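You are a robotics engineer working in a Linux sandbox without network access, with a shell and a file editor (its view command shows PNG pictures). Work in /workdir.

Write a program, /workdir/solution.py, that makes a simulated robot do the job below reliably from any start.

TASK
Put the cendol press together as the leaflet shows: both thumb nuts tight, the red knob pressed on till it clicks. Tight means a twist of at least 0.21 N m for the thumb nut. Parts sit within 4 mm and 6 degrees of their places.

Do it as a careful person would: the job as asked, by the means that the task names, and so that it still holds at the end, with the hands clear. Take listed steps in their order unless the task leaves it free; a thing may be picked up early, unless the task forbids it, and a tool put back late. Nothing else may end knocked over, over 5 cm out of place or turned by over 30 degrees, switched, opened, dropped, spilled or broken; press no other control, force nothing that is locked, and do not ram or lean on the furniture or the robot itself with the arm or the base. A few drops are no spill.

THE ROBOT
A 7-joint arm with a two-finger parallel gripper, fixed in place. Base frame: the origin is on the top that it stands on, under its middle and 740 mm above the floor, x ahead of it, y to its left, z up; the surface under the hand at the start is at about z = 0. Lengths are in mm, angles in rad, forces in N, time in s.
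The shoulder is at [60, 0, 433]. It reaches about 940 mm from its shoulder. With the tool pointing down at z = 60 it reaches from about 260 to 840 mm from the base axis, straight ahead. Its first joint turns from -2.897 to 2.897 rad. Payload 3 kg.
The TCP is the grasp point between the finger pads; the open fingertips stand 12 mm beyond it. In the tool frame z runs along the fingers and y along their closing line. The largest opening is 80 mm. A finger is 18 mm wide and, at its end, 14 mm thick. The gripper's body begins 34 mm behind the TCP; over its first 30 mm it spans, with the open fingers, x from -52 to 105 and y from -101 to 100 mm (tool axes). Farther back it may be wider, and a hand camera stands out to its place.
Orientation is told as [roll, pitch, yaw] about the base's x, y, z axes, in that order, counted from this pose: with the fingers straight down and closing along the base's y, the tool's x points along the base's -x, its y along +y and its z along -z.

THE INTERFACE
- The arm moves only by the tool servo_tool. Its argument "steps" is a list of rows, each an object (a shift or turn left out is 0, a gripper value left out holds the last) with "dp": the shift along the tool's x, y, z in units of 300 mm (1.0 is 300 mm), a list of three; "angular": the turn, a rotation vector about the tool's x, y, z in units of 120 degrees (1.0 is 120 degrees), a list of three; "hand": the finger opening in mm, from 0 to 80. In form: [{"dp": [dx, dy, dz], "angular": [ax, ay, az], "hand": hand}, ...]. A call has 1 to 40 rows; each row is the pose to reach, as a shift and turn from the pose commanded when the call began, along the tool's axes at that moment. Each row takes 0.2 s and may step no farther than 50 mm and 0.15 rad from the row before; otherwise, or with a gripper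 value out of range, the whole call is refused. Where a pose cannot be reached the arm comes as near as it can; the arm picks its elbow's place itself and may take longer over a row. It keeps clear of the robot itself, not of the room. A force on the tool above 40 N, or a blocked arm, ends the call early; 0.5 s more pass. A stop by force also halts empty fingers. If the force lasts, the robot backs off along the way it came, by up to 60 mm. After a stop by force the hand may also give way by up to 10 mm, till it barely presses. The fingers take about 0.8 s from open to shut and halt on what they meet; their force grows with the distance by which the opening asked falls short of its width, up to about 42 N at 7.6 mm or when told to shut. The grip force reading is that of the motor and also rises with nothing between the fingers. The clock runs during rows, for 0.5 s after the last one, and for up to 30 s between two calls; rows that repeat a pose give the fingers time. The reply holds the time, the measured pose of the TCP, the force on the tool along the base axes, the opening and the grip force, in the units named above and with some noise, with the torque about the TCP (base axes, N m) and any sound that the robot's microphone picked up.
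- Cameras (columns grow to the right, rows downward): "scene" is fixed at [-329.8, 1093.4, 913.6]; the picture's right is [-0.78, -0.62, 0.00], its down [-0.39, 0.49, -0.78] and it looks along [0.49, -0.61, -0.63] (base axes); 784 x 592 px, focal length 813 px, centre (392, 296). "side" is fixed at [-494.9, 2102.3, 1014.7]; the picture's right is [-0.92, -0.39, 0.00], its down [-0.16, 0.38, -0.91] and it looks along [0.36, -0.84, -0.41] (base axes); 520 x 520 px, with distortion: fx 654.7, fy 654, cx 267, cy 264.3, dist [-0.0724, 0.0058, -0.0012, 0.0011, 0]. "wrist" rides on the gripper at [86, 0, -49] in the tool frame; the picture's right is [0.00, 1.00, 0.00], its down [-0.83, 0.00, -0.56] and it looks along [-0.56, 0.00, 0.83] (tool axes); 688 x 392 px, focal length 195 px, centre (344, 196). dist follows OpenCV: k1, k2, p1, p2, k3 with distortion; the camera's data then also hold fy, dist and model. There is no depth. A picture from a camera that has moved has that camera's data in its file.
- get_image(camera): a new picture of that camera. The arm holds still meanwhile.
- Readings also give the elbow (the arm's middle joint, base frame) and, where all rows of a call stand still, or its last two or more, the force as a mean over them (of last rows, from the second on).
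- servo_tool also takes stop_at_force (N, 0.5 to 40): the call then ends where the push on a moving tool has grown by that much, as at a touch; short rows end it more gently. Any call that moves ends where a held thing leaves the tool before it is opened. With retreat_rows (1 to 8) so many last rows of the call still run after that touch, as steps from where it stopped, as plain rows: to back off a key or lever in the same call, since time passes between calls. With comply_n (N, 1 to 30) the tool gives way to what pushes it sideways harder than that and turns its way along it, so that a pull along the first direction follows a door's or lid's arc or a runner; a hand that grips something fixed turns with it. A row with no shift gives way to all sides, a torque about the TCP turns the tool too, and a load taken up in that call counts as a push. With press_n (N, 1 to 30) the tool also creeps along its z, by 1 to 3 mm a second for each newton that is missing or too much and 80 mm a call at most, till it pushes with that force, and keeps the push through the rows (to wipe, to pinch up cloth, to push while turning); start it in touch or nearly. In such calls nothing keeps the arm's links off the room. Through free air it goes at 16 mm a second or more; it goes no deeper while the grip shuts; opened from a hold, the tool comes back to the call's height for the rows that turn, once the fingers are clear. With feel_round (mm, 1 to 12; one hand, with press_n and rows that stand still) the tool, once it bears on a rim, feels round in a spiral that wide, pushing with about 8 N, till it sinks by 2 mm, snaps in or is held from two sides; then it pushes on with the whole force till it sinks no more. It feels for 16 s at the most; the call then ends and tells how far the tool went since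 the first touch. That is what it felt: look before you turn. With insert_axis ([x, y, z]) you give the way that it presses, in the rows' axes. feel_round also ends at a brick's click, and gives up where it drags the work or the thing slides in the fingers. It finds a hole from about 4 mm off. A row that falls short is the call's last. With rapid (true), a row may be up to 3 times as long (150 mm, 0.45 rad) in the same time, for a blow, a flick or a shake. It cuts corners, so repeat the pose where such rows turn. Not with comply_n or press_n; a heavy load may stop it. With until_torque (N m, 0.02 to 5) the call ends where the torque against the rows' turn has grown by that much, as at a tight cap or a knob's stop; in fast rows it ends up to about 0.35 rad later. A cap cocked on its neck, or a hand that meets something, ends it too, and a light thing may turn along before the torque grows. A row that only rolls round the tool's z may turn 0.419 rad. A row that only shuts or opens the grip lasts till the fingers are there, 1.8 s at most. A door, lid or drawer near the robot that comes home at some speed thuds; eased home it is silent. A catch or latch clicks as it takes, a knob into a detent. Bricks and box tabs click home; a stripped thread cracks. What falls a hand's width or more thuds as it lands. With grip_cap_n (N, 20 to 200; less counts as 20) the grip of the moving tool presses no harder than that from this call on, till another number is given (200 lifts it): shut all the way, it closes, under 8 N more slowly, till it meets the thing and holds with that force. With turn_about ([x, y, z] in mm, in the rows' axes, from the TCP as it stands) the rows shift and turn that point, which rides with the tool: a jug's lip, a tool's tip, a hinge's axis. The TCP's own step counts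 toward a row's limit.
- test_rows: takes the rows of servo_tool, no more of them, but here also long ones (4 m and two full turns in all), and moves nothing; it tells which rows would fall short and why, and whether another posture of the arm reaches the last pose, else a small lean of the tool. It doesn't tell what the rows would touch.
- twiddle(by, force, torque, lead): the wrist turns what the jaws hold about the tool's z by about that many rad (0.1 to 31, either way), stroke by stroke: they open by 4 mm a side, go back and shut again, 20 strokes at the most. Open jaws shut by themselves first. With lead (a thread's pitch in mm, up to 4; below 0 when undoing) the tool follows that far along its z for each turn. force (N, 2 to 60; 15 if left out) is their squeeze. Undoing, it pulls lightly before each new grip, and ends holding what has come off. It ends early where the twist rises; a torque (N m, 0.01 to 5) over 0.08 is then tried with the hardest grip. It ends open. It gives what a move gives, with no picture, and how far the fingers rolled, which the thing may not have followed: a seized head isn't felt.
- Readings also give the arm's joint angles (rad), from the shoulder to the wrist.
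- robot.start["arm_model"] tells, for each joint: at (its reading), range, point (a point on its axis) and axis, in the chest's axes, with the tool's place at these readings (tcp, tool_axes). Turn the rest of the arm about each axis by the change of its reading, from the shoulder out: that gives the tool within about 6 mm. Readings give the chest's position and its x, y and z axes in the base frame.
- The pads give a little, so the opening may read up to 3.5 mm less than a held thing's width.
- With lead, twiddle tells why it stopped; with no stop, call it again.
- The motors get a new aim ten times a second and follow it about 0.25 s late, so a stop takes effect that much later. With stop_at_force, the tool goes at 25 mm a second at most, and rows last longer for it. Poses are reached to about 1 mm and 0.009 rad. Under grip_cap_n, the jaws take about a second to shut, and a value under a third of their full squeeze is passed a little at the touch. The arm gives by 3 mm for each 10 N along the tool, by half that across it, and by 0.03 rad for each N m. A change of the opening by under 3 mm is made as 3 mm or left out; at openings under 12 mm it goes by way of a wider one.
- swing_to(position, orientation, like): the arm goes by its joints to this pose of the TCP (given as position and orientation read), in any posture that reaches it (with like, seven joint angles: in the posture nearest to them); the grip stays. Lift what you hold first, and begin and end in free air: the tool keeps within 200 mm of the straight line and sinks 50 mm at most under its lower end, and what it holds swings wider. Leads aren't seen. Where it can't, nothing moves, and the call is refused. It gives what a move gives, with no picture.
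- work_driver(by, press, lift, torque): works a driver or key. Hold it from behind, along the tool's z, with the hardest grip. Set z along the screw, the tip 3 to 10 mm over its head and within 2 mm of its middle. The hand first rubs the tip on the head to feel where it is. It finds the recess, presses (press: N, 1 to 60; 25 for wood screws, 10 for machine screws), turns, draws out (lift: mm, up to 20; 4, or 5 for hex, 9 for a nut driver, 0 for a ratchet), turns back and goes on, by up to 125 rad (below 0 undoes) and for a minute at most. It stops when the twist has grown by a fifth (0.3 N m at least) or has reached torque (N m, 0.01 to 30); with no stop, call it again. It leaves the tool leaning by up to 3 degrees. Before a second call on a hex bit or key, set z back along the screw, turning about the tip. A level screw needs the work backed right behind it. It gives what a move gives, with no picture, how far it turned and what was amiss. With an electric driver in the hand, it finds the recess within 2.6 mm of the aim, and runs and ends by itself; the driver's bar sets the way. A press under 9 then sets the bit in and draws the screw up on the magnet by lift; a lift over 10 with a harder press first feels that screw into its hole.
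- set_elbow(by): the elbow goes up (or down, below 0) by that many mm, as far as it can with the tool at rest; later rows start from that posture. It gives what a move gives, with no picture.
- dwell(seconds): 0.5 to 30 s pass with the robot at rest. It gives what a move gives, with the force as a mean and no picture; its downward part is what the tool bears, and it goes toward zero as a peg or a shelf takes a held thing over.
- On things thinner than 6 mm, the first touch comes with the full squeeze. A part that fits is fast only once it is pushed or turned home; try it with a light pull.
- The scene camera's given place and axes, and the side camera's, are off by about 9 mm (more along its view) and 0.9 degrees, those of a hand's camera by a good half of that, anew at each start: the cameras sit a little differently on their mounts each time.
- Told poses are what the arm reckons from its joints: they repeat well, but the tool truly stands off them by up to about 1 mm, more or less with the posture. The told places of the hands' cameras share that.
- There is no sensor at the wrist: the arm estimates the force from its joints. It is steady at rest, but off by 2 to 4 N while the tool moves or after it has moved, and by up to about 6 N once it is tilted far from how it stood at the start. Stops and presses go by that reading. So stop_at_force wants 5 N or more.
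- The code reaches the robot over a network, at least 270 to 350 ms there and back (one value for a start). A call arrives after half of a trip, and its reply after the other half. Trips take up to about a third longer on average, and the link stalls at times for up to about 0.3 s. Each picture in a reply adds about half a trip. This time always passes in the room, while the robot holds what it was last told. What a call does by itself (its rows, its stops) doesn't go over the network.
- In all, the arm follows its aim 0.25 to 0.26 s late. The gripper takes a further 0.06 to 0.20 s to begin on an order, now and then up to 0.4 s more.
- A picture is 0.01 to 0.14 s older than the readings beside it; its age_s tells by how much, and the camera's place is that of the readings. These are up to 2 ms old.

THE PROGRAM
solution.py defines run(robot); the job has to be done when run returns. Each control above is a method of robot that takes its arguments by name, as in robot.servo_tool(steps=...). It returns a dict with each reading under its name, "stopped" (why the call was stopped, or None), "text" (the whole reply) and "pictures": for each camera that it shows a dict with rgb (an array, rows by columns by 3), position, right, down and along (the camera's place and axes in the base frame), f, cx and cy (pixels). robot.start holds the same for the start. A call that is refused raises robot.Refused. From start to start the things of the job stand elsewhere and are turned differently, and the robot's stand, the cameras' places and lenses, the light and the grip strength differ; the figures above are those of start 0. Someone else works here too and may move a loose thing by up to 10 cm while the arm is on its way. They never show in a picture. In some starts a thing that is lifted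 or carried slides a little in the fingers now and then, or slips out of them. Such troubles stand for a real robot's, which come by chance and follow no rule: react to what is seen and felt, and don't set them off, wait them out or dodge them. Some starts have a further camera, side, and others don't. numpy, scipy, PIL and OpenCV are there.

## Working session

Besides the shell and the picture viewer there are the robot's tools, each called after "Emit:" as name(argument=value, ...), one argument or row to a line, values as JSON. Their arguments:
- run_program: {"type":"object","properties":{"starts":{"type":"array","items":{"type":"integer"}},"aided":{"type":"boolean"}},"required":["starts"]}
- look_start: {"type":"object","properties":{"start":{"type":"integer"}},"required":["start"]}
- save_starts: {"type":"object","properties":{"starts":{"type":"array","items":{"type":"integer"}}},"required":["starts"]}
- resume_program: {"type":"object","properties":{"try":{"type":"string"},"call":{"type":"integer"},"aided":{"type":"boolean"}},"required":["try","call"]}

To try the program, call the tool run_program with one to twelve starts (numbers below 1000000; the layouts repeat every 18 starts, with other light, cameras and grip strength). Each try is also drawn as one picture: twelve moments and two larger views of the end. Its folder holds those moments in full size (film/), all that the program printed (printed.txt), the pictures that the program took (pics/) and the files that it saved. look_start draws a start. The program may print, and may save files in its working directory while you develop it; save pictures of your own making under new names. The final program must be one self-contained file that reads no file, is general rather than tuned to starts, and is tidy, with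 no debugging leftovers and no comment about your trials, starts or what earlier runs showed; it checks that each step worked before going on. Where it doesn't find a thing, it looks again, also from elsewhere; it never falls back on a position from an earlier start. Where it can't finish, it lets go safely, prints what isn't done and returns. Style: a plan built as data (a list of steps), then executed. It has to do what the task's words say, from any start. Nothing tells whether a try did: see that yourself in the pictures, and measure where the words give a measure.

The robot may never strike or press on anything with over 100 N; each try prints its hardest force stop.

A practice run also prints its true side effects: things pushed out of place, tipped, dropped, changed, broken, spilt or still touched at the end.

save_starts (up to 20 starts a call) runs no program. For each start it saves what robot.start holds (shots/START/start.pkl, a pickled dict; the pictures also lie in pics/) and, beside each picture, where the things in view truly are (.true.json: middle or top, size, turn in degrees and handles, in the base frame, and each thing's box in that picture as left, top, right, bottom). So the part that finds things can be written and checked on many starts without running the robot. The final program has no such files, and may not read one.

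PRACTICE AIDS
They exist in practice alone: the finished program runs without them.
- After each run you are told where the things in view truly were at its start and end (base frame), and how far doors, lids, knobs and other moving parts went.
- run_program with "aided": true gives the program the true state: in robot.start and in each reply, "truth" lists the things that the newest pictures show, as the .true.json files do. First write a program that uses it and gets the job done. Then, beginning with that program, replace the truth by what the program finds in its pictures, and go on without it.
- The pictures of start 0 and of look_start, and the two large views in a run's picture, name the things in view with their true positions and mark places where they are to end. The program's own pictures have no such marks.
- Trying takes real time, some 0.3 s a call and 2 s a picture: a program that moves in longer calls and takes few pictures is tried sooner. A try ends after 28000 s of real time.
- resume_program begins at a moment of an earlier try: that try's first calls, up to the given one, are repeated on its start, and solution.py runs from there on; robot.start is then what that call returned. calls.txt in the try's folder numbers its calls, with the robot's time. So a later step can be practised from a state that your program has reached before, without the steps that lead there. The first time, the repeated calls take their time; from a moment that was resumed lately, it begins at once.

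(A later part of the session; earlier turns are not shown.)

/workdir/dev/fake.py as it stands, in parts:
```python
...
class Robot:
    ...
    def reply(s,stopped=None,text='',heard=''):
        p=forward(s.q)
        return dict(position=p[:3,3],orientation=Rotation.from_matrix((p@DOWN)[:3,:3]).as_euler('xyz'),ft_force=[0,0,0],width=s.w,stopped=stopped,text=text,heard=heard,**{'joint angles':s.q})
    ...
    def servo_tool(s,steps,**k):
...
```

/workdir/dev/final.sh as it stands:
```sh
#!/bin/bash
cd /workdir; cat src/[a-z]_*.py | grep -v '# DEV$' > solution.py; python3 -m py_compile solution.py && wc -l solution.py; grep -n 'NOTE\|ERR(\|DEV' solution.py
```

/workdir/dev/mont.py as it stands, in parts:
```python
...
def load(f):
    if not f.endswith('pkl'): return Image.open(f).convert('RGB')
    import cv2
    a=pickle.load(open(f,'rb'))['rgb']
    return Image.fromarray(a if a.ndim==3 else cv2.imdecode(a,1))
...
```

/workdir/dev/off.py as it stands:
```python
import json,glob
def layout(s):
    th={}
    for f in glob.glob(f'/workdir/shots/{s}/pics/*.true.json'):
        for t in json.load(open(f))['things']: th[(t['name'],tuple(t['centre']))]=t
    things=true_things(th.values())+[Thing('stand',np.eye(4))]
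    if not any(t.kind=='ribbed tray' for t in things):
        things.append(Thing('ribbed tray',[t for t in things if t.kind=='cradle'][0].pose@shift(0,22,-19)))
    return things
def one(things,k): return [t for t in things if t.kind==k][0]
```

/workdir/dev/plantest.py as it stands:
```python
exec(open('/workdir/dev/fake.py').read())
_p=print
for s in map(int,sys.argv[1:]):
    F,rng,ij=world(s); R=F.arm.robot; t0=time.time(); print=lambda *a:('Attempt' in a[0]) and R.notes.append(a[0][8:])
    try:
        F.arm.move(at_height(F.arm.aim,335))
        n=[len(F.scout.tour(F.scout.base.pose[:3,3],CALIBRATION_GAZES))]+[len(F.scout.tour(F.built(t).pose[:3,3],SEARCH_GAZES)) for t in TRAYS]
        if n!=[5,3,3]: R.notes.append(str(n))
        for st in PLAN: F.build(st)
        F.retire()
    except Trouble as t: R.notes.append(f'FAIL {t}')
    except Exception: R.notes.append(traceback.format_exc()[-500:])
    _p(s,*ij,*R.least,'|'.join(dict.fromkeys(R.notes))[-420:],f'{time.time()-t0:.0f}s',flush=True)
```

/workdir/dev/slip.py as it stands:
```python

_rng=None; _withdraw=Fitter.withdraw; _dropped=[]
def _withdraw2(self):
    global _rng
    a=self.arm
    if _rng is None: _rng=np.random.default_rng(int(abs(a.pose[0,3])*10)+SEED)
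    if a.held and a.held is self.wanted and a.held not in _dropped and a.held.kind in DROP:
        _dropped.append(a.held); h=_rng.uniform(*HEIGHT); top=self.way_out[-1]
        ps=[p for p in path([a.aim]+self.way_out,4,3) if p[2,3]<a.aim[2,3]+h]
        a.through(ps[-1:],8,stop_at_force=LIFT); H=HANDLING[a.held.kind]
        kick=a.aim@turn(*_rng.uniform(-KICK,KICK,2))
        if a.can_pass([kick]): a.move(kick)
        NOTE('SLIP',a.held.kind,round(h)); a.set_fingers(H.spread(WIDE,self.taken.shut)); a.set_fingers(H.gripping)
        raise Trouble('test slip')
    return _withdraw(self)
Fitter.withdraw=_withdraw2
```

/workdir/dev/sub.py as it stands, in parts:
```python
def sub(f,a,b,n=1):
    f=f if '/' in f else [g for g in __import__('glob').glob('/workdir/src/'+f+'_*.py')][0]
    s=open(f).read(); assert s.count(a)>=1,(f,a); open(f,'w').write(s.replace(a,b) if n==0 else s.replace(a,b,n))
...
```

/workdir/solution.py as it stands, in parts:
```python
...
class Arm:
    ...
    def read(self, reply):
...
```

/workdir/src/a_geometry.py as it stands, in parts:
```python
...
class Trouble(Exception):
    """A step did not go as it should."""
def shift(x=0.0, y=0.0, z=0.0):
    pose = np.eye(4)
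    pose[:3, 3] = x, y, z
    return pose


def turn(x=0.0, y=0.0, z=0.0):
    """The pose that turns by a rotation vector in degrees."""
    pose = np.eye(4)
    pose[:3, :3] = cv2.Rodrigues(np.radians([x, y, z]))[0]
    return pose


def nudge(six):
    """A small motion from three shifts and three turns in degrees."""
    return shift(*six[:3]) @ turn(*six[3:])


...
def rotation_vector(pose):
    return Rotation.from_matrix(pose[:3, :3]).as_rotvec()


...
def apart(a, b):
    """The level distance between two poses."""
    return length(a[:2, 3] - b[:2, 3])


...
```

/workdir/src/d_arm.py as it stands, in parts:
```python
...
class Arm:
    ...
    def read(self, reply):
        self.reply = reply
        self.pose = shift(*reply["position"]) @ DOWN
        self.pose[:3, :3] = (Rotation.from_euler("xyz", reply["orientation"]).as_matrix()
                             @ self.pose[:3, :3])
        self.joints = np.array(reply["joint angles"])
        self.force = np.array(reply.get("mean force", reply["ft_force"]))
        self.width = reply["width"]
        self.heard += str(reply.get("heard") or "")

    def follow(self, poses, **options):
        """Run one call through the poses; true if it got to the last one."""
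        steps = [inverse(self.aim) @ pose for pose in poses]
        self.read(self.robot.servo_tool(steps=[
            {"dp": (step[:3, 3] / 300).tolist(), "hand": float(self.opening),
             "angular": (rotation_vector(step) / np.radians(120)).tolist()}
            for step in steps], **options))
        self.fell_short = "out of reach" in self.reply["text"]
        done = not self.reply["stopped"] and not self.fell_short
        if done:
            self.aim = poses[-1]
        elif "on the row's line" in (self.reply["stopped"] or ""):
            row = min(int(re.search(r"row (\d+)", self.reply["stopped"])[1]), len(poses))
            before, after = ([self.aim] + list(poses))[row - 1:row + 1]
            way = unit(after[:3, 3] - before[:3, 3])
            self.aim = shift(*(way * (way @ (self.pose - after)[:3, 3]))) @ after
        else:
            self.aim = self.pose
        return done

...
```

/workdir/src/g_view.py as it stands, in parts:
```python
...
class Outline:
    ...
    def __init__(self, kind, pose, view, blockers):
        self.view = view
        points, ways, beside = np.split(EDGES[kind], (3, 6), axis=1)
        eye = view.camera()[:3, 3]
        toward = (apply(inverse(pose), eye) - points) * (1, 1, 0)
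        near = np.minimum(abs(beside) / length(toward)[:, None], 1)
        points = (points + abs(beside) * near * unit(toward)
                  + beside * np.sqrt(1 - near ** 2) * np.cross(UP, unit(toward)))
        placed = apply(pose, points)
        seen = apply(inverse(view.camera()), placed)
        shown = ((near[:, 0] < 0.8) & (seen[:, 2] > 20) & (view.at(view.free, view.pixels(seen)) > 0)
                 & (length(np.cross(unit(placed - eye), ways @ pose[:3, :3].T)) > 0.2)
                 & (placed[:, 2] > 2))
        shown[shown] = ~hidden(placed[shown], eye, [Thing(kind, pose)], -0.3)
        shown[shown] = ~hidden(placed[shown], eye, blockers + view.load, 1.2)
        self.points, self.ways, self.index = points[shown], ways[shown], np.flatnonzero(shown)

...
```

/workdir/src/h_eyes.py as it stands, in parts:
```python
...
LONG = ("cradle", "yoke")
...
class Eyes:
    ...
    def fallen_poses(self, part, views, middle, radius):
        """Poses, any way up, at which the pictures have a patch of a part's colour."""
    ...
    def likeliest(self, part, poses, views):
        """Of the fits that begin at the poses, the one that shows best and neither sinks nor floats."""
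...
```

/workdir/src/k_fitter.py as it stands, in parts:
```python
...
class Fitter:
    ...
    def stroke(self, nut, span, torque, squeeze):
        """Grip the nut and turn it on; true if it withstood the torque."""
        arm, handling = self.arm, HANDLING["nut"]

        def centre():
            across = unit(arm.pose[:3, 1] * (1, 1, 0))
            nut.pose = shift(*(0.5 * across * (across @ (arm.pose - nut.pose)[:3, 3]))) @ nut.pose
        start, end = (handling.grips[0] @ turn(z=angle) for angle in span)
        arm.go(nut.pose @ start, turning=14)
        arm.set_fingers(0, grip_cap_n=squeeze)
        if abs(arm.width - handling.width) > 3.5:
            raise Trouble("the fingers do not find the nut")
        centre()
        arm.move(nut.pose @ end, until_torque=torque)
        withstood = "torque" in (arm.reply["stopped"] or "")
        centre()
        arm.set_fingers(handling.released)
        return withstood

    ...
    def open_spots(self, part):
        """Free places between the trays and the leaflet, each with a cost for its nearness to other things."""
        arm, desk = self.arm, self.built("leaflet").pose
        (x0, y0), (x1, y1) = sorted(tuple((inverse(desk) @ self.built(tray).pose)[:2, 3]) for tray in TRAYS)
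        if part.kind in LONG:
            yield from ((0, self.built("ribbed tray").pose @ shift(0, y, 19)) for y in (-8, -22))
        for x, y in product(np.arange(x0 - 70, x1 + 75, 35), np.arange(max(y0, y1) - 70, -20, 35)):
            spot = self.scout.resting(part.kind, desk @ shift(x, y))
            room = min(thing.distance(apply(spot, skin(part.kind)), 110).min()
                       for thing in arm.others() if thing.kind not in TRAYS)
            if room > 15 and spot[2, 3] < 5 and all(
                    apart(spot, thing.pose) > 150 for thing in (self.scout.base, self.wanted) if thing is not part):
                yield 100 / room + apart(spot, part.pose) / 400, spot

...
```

```bash
cd /workdir && cat src/h_eyes.py; cat dev/sub.py
```

```text
# For things that are not round: the turn after which they look the same.
PERIODS = {"base": 180, "cradle": 180, "yoke": 180, "blue tray": 90, "ribbed tray": 360,
           "leaflet": 360}
LONG = ("cradle", "yoke")
SURE = 0.5      # the score from which a fit counts as the thing
FAIR = 0.4      # the same where no better view is to be had
GONE = 0.25     # the score under which a thing is taken to have left its place
TOPPLES = {"bowl": (0, 20, 180), "cradle": (0, 15, -15), "yoke": (0, 45, 90, -45), "spacer": (0,),
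           "barrel": (0, 20), "plunger": (0, 20)}
FLOORS = {"base": 18.0, "blue tray": 4.0, "ribbed tray": 4.0}


class Fit:
    """A thing's pose, drawn onto its edges in some views.

    `play` tells how far it may be expected to stray from the first guess, in the three shifts and
    the three turns of the axes `pivot`, which stand upright if none are given.
    """

    def __init__(self, kind, pose, views, blockers, play=None, pivot=None):
        self.kind, self.pose, self.guess = kind, pose, pose
        self.views, self.blockers = views, blockers
        pivot = inverse(pose) @ upright(pose, pose[2, 3]) if pivot is None else pivot
        self.from_pivot = np.array([motion(pivot @ nudge(six) @ inverse(pivot)) * 100
                                    for six in np.eye(6) / 100]).T
        standing = (20, 20, 0.5, 0.05, 0.05, 20 if kind in PERIODS else 0.01)
        self.play = np.array(standing if play is None else play)
        self.trace()

    def trace(self):
        outlines = [Outline(self.kind, self.pose, view, self.blockers) for view in self.views]
        self.outlines = [outline for outline in outlines if len(outline.points) > 5]
        self.count = sum(len(outline.points) for outline in self.outlines)

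    def snap(self, *reaches):
        """Take the best pose on a grid that reaches so far in the three shifts and three turns."""
        count = 13 if np.count_nonzero(reaches) < 4 else 9
        grid = np.stack(np.meshgrid(*(np.linspace(-reach, reach, count if reach else 1)
                                      for reach in reaches)), -1).reshape(-1, 6) @ self.from_pivot.T
        if self.outlines:
            votes = sum(outline.votes(self.pose, grid) for outline in self.outlines)
            self.guess = self.pose = self.pose @ nudge(grid[votes.argmax()])
            self.trace()
        return self

    def equations(self, reach):
        """Weighted rows: the effect of the thing's motion and of the camera's, and the miss."""
        rows, agreed = [], 0.0
        for outline in self.outlines:
            miss, distinct = outline.misses(self.pose, reach)
            weight = np.sqrt(distinct) / (1 + (2 * miss / reach) ** 2) / 0.7
            rows.append(np.c_[outline.by_thing, outline.by_camera, miss] * weight[:, None])
            agreed += (distinct * np.exp(-miss ** 2)).sum()
        self.quality = agreed / max(self.count, 1)
        back = np.c_[np.eye(6, 12), motion(inverse(self.pose) @ self.guess)]
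        rows.append(np.linalg.solve(self.from_pivot, back) / self.play[:, None])
        return np.vstack(rows)

    def refine(self, reaches=(3, 2.5, 2, 1.5, 1.5)):
        for reach in reaches:
            rows = self.equations(reach)
            self.pose = self.pose @ nudge(np.linalg.lstsq(rows[:, :6], rows[:, 12], rcond=None)[0])
        return self

    def or_snapped(self, margin, *reaches):
        """The refined fit, or one refined after a snap if that is better by the margin."""
        other = copy(self).snap(*reaches).refine()
        return other if other.quality > self.refine().quality + margin else self

    def strayed(self, pose):
        """By how many pixels the edges lie off those of another pose."""
        step = motion(inverse(pose) @ self.pose)
        return np.sqrt(sum(((outline.by_thing @ step) ** 2).sum() for outline in self.outlines)
                       / max(self.count, 1))

    def score(self):
        """From 0 to 1, how well edges and colour bear the pose out."""
        lying = self.kind in LYING_PATCHES and lean(self.pose) > 45
        colour = (LYING_PATCHES if lying else PATCHES)[self.kind][0]
        points, right, count = apply(self.pose, PATCHES[self.kind][1]), 0.5, 1.0
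        for outline in self.outlines:
            view = outline.view
            tint, shown = view.tint(colour, points)
            shown = (shown > 0) & ~hidden(points, view.camera()[:3, 3], self.blockers + view.load, -0.5)
            right, count = right + tint[shown].sum(), count + shown.sum()
        return self.quality * np.sqrt(right / count) * self.count / (self.count + 8)


def laid_out(points, places, view, radius):
    """Points of a thing at many places; those in front of it and beyond a radius sink to its foot."""
    placed = places[:, None] + points
    facing = (view.camera()[:2, 3] - places[:, :2]) @ points[:, :2].T > 0
    placed[..., 2] -= points[:, 2] * (facing & (length(points[:, :2]) > radius))
    return placed


def toppled(kind, place, lying):
    """Poses in which a part may have come to rest at a place."""
    for tilt in range(76, 105, 7) if lying else TOPPLES.get(kind, (0, 20, 50, 90, 135, 180)):
        for yaw in [0] if lying or kind in LONG or tilt % 180 == 0 else range(0, 360, 30):
            yield place @ laid(kind, turn(z=yaw) @ turn(x=tilt))


def is_loose_part(thing):
    return thing.kind in HANDLING and thing.seat is None


class Eyes:
    """Finds things in the pictures of the hand camera."""

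    def __init__(self, arm):
        self.arm = arm
        self.told_mount = inverse(arm.pose) @ told_pose(arm.robot.start["pictures"]["wrist"])
        self.mount = self.told_mount

    def look(self):
        return View(self.arm.robot.get_image(camera="wrist")["pictures"]["wrist"], self)

    def calibrate(self, base, views):
        """Find how the camera sits on the hand: the base has to stand still from view to view."""
        corners = np.array(list(product((-100, 100), (-60, 60), (18,))))
        sights = []
        for view in views:
            fit = Fit("base", base.pose, [view], self.arm.others(base), (20, 20, 8, 0.4, 0.4, 20))
            fit.snap(24, 24, 0, 0, 0, 7).snap(12, 12, 28, 0, 0, 2).snap(3, 3, 6, 0, 0, 1).refine()
            if fit.count > 100 and fit.quality > 0.4:
                sights.append((view.tool, apply(inverse(view.camera()) @ fit.pose, corners)))
        if len(sights) < 4:
            raise Trouble("the camera could not be calibrated")

        def misfit(x):
            return np.concatenate([x[:6] / (5, 5, 5, 0.4, 0.4, 0.4)] + [
                (apply(hand @ self.told_mount @ nudge(x[:6]), seen)
                 - apply(base.pose @ nudge((*x[6:8], 0, 0, 0, x[8])), corners)).ravel()
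                for hand, seen in sights])
        x = least_squares(misfit, np.zeros(9), loss="soft_l1", diff_step=1e-4).x
        self.mount = self.told_mount @ nudge(x[:6])
        base.pose = base.pose @ nudge((*x[6:8], 0, 0, 0, x[8]))
        self.adjust([base], views)

    def adjust(self, things, views):
        """Refine the things' poses and the camera's place together."""
        fits = [Fit(thing.kind, thing.pose, views, self.arm.others(thing),
                    (20, 20, 0.01, 0.005, 0.005, 20 if thing.kind in PERIODS else 0.01))
                for thing in things]
        for reach in (3, 2, 1.5, 1.5):
            blocks = [fit.equations(reach) for fit in fits]
            shared = np.vstack(blocks)
            step = np.linalg.lstsq(np.c_[block_diag(*(rows[:, :6] for rows in blocks)),
                                         shared[:, 6:12]], shared[:, 12], rcond=None)[0]
            self.mount = self.mount @ nudge(step[-6:])
            for thing, fit, own in zip(things, fits, step.reshape(-1, 6)):
                thing.pose = fit.pose = fit.pose @ nudge(own)
        for view in views:
            view.mask()

    def balance(self, view):
        """Take the table, the greenest of the plain surfaces in an overview, as grey."""
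        colours = cv2.blur(view.rgb, (9, 9))[:230].reshape(-1, 3)
        plain = colours[(np.ptp(colours, axis=1) < 0.2 * colours.max(1)) & (colours.min(1) > 70)]
        green = plain[:, 1] / plain[:, 0]
        self.grey = 1.05 * np.median(plain[green > np.median(green)], 0)

    def resting(self, kind, pose):
        """The pose at the height at which a thing would rest there."""
        supports = [thing for thing in self.arm.things if thing.kind in FLOORS]
        if kind in LONG:
            keel = apply(at_height(pose, 0.5), np.linspace((-85, 0, 0), (85, 0, 0), 60))
            levels = [z for z in (0, 4, 14) if clearance(keel + z * UP, supports) > 0] + [19]
        else:
            levels = [FLOORS[thing.kind] for thing in supports if kind not in PERIODS and all(
                abs(inverse(thing.pose) @ pose)[:2, 3] < bounds(thing.kind)[1][:2])] + [0]
        return upright(pose, levels[0])

    def proposals(self, kind, views, middle, radius, lying=False):
        """Poses at which the pictures have a patch of the thing's colour, the best first."""
        colour, inner, outer = (LYING_PATCHES if lying else PATCHES)[kind]
        size, period = bounds(kind)[1][:2].min(), 360 if lying else PERIODS.get(kind, 1)
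        girth = size + 3 if period == 1 else np.inf
        step = np.clip(size / 3.5, 4, 14) + 3 * (kind == "yoke")
        grid = np.mgrid[-radius:radius:step, -radius:radius:step, 0:1].reshape(3, -1).T
        grid = grid[length(grid) < radius] + (*middle[:2], 14 if kind in LONG else 2)
        yaws = range(0, period, 5 if size > 100 or kind == "plunger" else 10)
        scores = np.zeros((len(yaws), len(grid)))
        for row, yaw in zip(scores, yaws):
            alive = np.arange(len(grid))
            for points, weight in ((inner, 1.0), (outer, -0.8)):
                points = apply(turn(z=yaw), points)
                right, shown = np.sum([view.tint(colour, laid_out(points, grid[alive], view, girth))
                                       for view in views], (0, 3))
                row[alive] += weight * right / (shown + 0.3 * len(points))
                alive = alive[row[alive] > 0.2]
        best, scores = scores.argmax(0), scores.max(0)
        while scores.max() > 0.12:
            i = scores.argmax()
            yield shift(*grid[i]) @ turn(z=yaws[best[i]])
            scores[length(grid - grid[i]) < max(size, 16)] = 0

    def find(self, kind, views, middle, radius, but=None):
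        """The best fit of a kind of thing within a radius, clear of the things already known."""
        riders = [thing for thing in self.arm.things if thing.seat is not None and kind == "base"]
        others, fits = [thing for thing in self.arm.others(but, *riders) if thing.kind not in UNREAL], []
        for pose in islice(self.proposals(kind, views, middle, radius), 25):
            pose = self.resting(kind, pose)
            patch = apply(pose, PATCHES[kind][1])
            if any(thing.distance(patch).min() < (3 if thing.kind == kind else -3)
                   for thing in others if "tray" not in thing.kind):
                continue
            fit = Fit(kind, pose, views, others + [Thing(part.kind, pose @ part.seat) for part in riders])
            if fit.count > 12:
                reach = 15 if kind in PERIODS else 8
                fits.append(fit.snap(reach, reach, 0, 0, 0, 6 * (kind in PERIODS)).refine())
                if len(fits) == 8 or fits[-1].score() > SURE + 0.1:
                    break
        self.fits = fits  # DEV
        return max(fits, key=Fit.score, default=None)

    def fallen_poses(self, part, views, middle, radius):
        """Poses, any way up, at which the pictures have a patch of a part's colour."""
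        kind = part.kind
        taken = [thing for thing in self.arm.others(part) if thing.kind == kind or not is_loose_part(thing)]
        for lying in {False, kind in LYING_PATCHES}:
            places = (self.resting(kind, pose) for pose in self.proposals(kind, views, middle, radius, lying))
            for place in islice((pose for pose in places if clearance(apply(pose, [12 * UP]), taken) > 0),
                                10 if lying or kind in LONG else 3):
                yield from toppled(kind, place, lying)

    def likeliest(self, part, poses, views):
        """Of the fits that begin at the poses, the one that shows best and neither sinks nor floats."""
        kind, others = part.kind, [thing for thing in self.arm.others(part) if thing.kind not in UNREAL]
        firm = [thing for thing in others if not is_loose_part(thing)]

        def fit_at(pose):
            flat = abs(pose[2, 2]) > 0.9999 and kind not in LONG
            play = (10, 10, 0.3, 0.05, 0.05) if flat else (10, 10, 12, 20, 20)
            return Fit(kind, pose, views, others, (*play, 10 if kind in LONG else 0.01), core(kind))

        def merit(fit):
            points = apply(fit.pose, skin(kind))
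            sunk, afloat = min(clearance(points, firm), 0), max(clearance(points, others), 0)
            single = all(thing.distance(points).mean() > 5 for thing in others if thing.kind == kind)
            return single * fit.score() * np.exp(-(sunk / 6) ** 2) * (0.7 + 0.3 * np.exp(-(afloat / 4) ** 2))
        fits = [fit.snap(*fit.play[:3], 0, 0, 0).refine((4, 3, 2)) for fit in map(fit_at, poses)]
        for count in (10, 4):
            fits = [fit_at(fit.pose) for fit in sorted(fits, key=merit)[-count:]]
            fits = [fit.or_snapped(0, *((3, 3, 6, 8, 8, 0) * (fit.play > 1))) for fit in fits]
        self.fits = sorted(((merit(fit), fit) for fit in fits), key=lambda pair: -pair[0])  # DEV
        NOTE("likeliest", kind, [(round(m, 2), round(lean(f.pose)), (f.pose @ core(kind))[:3, 3].round().tolist()) for m, f in self.fits[:1]])  # DEV
        return max((fit for fit in fits if merit(fit) > GONE), key=merit, default=None)


def sub(f,a,b,n=1):
    f=f if '/' in f else [g for g in __import__('glob').glob('/workdir/src/'+f+'_*.py')][0]
    s=open(f).read(); assert s.count(a)>=1,(f,a); open(f,'w').write(s.replace(a,b) if n==0 else s.replace(a,b,n))
def block(f,a,b,new):
    f=f if '/' in f else [g for g in __import__('glob').glob('/workdir/src/'+f+'_*.py')][0]
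    s=open(f).read(); i=s.index(a); j=s.index(b,i+1) if b else len(s); open(f,'w').write(s[:i]+new+s[j:])
```

```bash
cd /workdir && dev/final.sh; awk 'length>110{print FILENAME":"FNR": "length": "$0}' solution.py; python3 - <<'E'
import ast,re,collections
src=open('solution.py').read(); t=ast.parse(src)
words=collections.Counter(re.findall(r'\w+',src))
names=set()
for n in ast.walk(t):
    if isinstance(n,(ast.FunctionDef,ast.ClassDef)): names.add(n.name)
    if isinstance(n,ast.alias): names.add(n.asname or n.name)
    if isinstance(n,ast.Name) and isinstance(n.ctx,ast.Store): names.add(n.id)
    if isinstance(n,ast.arg): names.add(n.arg)
print([n for n in names if words[n]<2])
st={n.attr for n in ast.walk(t) if isinstance(n,ast.Attribute) and isinstance(n.ctx,ast.Store)}
ld={n.attr for n in ast.walk(t) if isinstance(n,ast.Attribute) and isinstance(n.ctx,ast.Load)}
print(st-ld)
for f in ast.walk(t):
    if isinstance(f,ast.FunctionDef):
        s={n.id for n in ast.walk(f) if isinstance(n,ast.Name) and isinstance(n.ctx,ast.Store)}|{a.arg for a in f.args.args}
        l={n.id for n in ast.walk(f) if isinstance(n,ast.Name) and isinstance(n.ctx,ast.Load)}
        if s-l-{'_','self'}: print(f.name,s-l-{'_','self'})
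E
```

```text
2020 solution.py
solution.py:848: 121:         """The view as it bears on what the hand holds: tied to the hand's reading, with nothing hidden by that thing."""
solution.py:1293: 116:                 fit = views and self.likeliest(part, [*poses, *self.fallen_poses(part, views, spot, radius)], views)
solution.py:1740: 116:         poses = [start @ nudge((1.2 * np.sin(i / 1.4), 1.2 * np.cos(i / 1.4), -i / 15, 0, 0, 0.7 * np.sin(i / 2.2)))
solution.py:1876: 111:         """Free places between the trays and the leaflet, each with a cost for its nearness to other things."""
solution.py:1886: 116:                     apart(spot, thing.pose) > 150 for thing in (self.scout.base, self.wanted) if thing is not part):
solution.py:1936: 111:         poses = [shift(z=rise) @ seat @ turn(x=1) for rise in np.arange(0, step.guides[0][1] - step.z + 5, 10)]
[]
{'index'}
```

```bash
cd /workdir && grep -n '\.index' dev/*.py | grep -v 'safe_\|sub.py' | cut -c1-120; python3 - <<'E'
exec(open('dev/sub.py').read())
sub('g','''        self.points, self.ways, self.index = points[shown], ways[shown], np.flatnonzero(shown)''','''        self.points, self.ways = points[shown], ways[shown]''')
sub('g','''"""The view as it bears on what the hand holds: tied to the hand's reading, with nothing hidden by that thing."""''','''"""The view for measuring the held thing: tied to the hand's reading, and not hidden by its load."""''')
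sub('i','''                fit = views and self.likeliest(part, [*poses, *self.fallen_poses(part, views, spot, radius)], views)
''','''                poses += self.fallen_poses(part, views, spot, radius) if views else []
                fit = self.likeliest(part, poses, views)
''')
sub('k','''        poses = [start @ nudge((1.2 * np.sin(i / 1.4), 1.2 * np.cos(i / 1.4), -i / 15, 0, 0, 0.7 * np.sin(i / 2.2)))
                 for i in range(38)] + [start @ shift(z=-2.6)]
''','''        poses = [start @ shift(1.2 * np.sin(i / 1.4), 1.2 * np.cos(i / 1.4), -i / 15)
                 @ turn(z=0.7 * np.sin(i / 2.2)) for i in range(38)] + [start @ shift(z=-2.6)]
''')
sub('k','''"""Free places between the trays and the leaflet, each with a cost for its nearness to other things."""''','''"""Free places between the trays and the leaflet, each with a cost for how crowded it is."""''')
sub('k','''            if room > 15 and spot[2, 3] < 5 and all(
                    apart(spot, thing.pose) > 150 for thing in (self.scout.base, self.wanted) if thing is not part):
''','''            if room > 15 and spot[2, 3] < 5 and all(apart(spot, thing.pose) > 150 for thing in shunned):
''')
sub('k','''        if part.kind in LONG:
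            yield from ((0, self.built''','''        shunned = {self.scout.base, self.wanted} - {part}
        if part.kind in LONG:
            yield from ((0, self.built''')
sub('k','''        poses = [shift(z=rise) @ seat @ turn(x=1) for rise in np.arange(0, step.guides[0][1] - step.z + 5, 10)]
''','''        rises = np.arange(0, step.guides[0][1] - step.z + 5, 10)
        poses = [shift(z=rise) @ seat @ turn(x=1) for rise in rises]
''')
E
grep -rhi "left the\|slipp" runs/059*/log.txt runs/060*/log.txt | cut -c1-260 | head -5; grep -n "stopped on its way" src/*
```

```text
dev/dims.py:9:            m,d=o.misses(f.pose,reach); k=part[o.index]
dev/dropexp.py:7:        spy.extra=dict(mount=self.mount,told=self.told_mount,grey=getattr(self,'grey',None),hold=a.hold
dev/dropexp.py:25:            cur['k']=f'fallen{i}{step.kind}'; spy.note('DROP',i,step.kind,part.pose[:3,3].round().toli
dev/edgeres.py:15:            m=(o.index>=sizes[i])&(o.index<sizes[i+1]); rows[i].append(np.c_[(o.by_thing[:,:3]*rad).su
dev/tail.py:9:        spy.extra=dict(mount=self.mount,told=self.told_mount,grey=getattr(self,'grey',None),hold=a.hold,he
452 t870.7 servo14 {'stop_at_force': 22} p[348.1,156.2,127.4] o[-0.002,0.002,1.573] F[-1.6,2.2,-0.7] M[-0.25,-0.07,-0.06] w0.0/30.9 q[0.47,0.25,-0.01,2.89,-0.13,-0.0,-0.98] stopped in row 6: the held thing left the tool; the commande 
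366 t636.4 servo6  p[318.4,259.9,279.8] o[0.005,0.707,0.936] F[-0.6,-1.5,0.1] M[-0.21,0.11,-0.11] w26.6/0.0 q[0.76,0.13,0.07,2.31,-0.08,1.4,-0.07] stopped in row 6: the held thing left the tool; the commande {'heard': 'thud'}
298 t534.3 servo7 {'stop_at_force': 22} p[300.4,732.0,176.9] o[-0.005,0.349,-1.923] F[0.5,-0.6,1.5] M[0.18,0.05,0.13] w0.0/23.0 q[1.21,0.89,0.05,1.51,-0.11,0.39,-3.04] stopped in row 5: the held thing left the tool; the commande 
src/d_arm.py:54:            raise Trouble("the arm was stopped on its way")
src/e_pilot.py:140:            raise Trouble("the arm was stopped on its way")
```

```bash
cd /workdir && python3 - <<'E'
exec(open('dev/sub.py').read())
sub('d','''            raise Trouble("the arm was stopped on its way")
''','''            raise self.interruption()

    def interruption(self):
        """The trouble that ended the last move early."""
        if "left the tool" in self.stopped:
            return Trouble("the part slipped out of the fingers")
        return Trouble("the arm was stopped on its way")
''')
sub('e','''raise Trouble("the arm was stopped on its way")''','raise self.interruption()')
sub('d','''        self.reply = reply
''','''        self.stopped = reply.get("stopped") or ""
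''')
sub('d','''        self.read(self.robot.servo_tool(steps=[
            {"dp": (step[:3, 3] / 300).tolist(), "hand": float(self.opening),
             "angular": (rotation_vector(step) / np.radians(120)).tolist()}
            for step in steps], **options))
        self.fell_short = "out of reach" in self.reply["text"]
        done = not self.reply["stopped"] and not self.fell_short
''','''        reply = self.robot.servo_tool(steps=[
            {"dp": (step[:3, 3] / 300).tolist(), "hand": float(self.opening),
             "angular": (rotation_vector(step) / np.radians(120)).tolist()}
            for step in steps], **options)
        self.read(reply)
        done = not self.stopped and "out of reach" not in reply["text"]
''')
sub('d','''(self.reply["stopped"] or "")''','self.stopped',0)
sub('d','''self.reply["stopped"]''','self.stopped',0)
sub('k','''(arm.reply["stopped"] or "")''','arm.stopped',0)
E
grep -n "\.reply\|fell_short" src/* dev/spy.py dev/tail.py dev/off.py dev/slip.py; dev/final.sh; python3 dev/plantest.py 3
```

```text
2028 solution.py
3 14 1 1.0 sieve:let_go hook 57s
```

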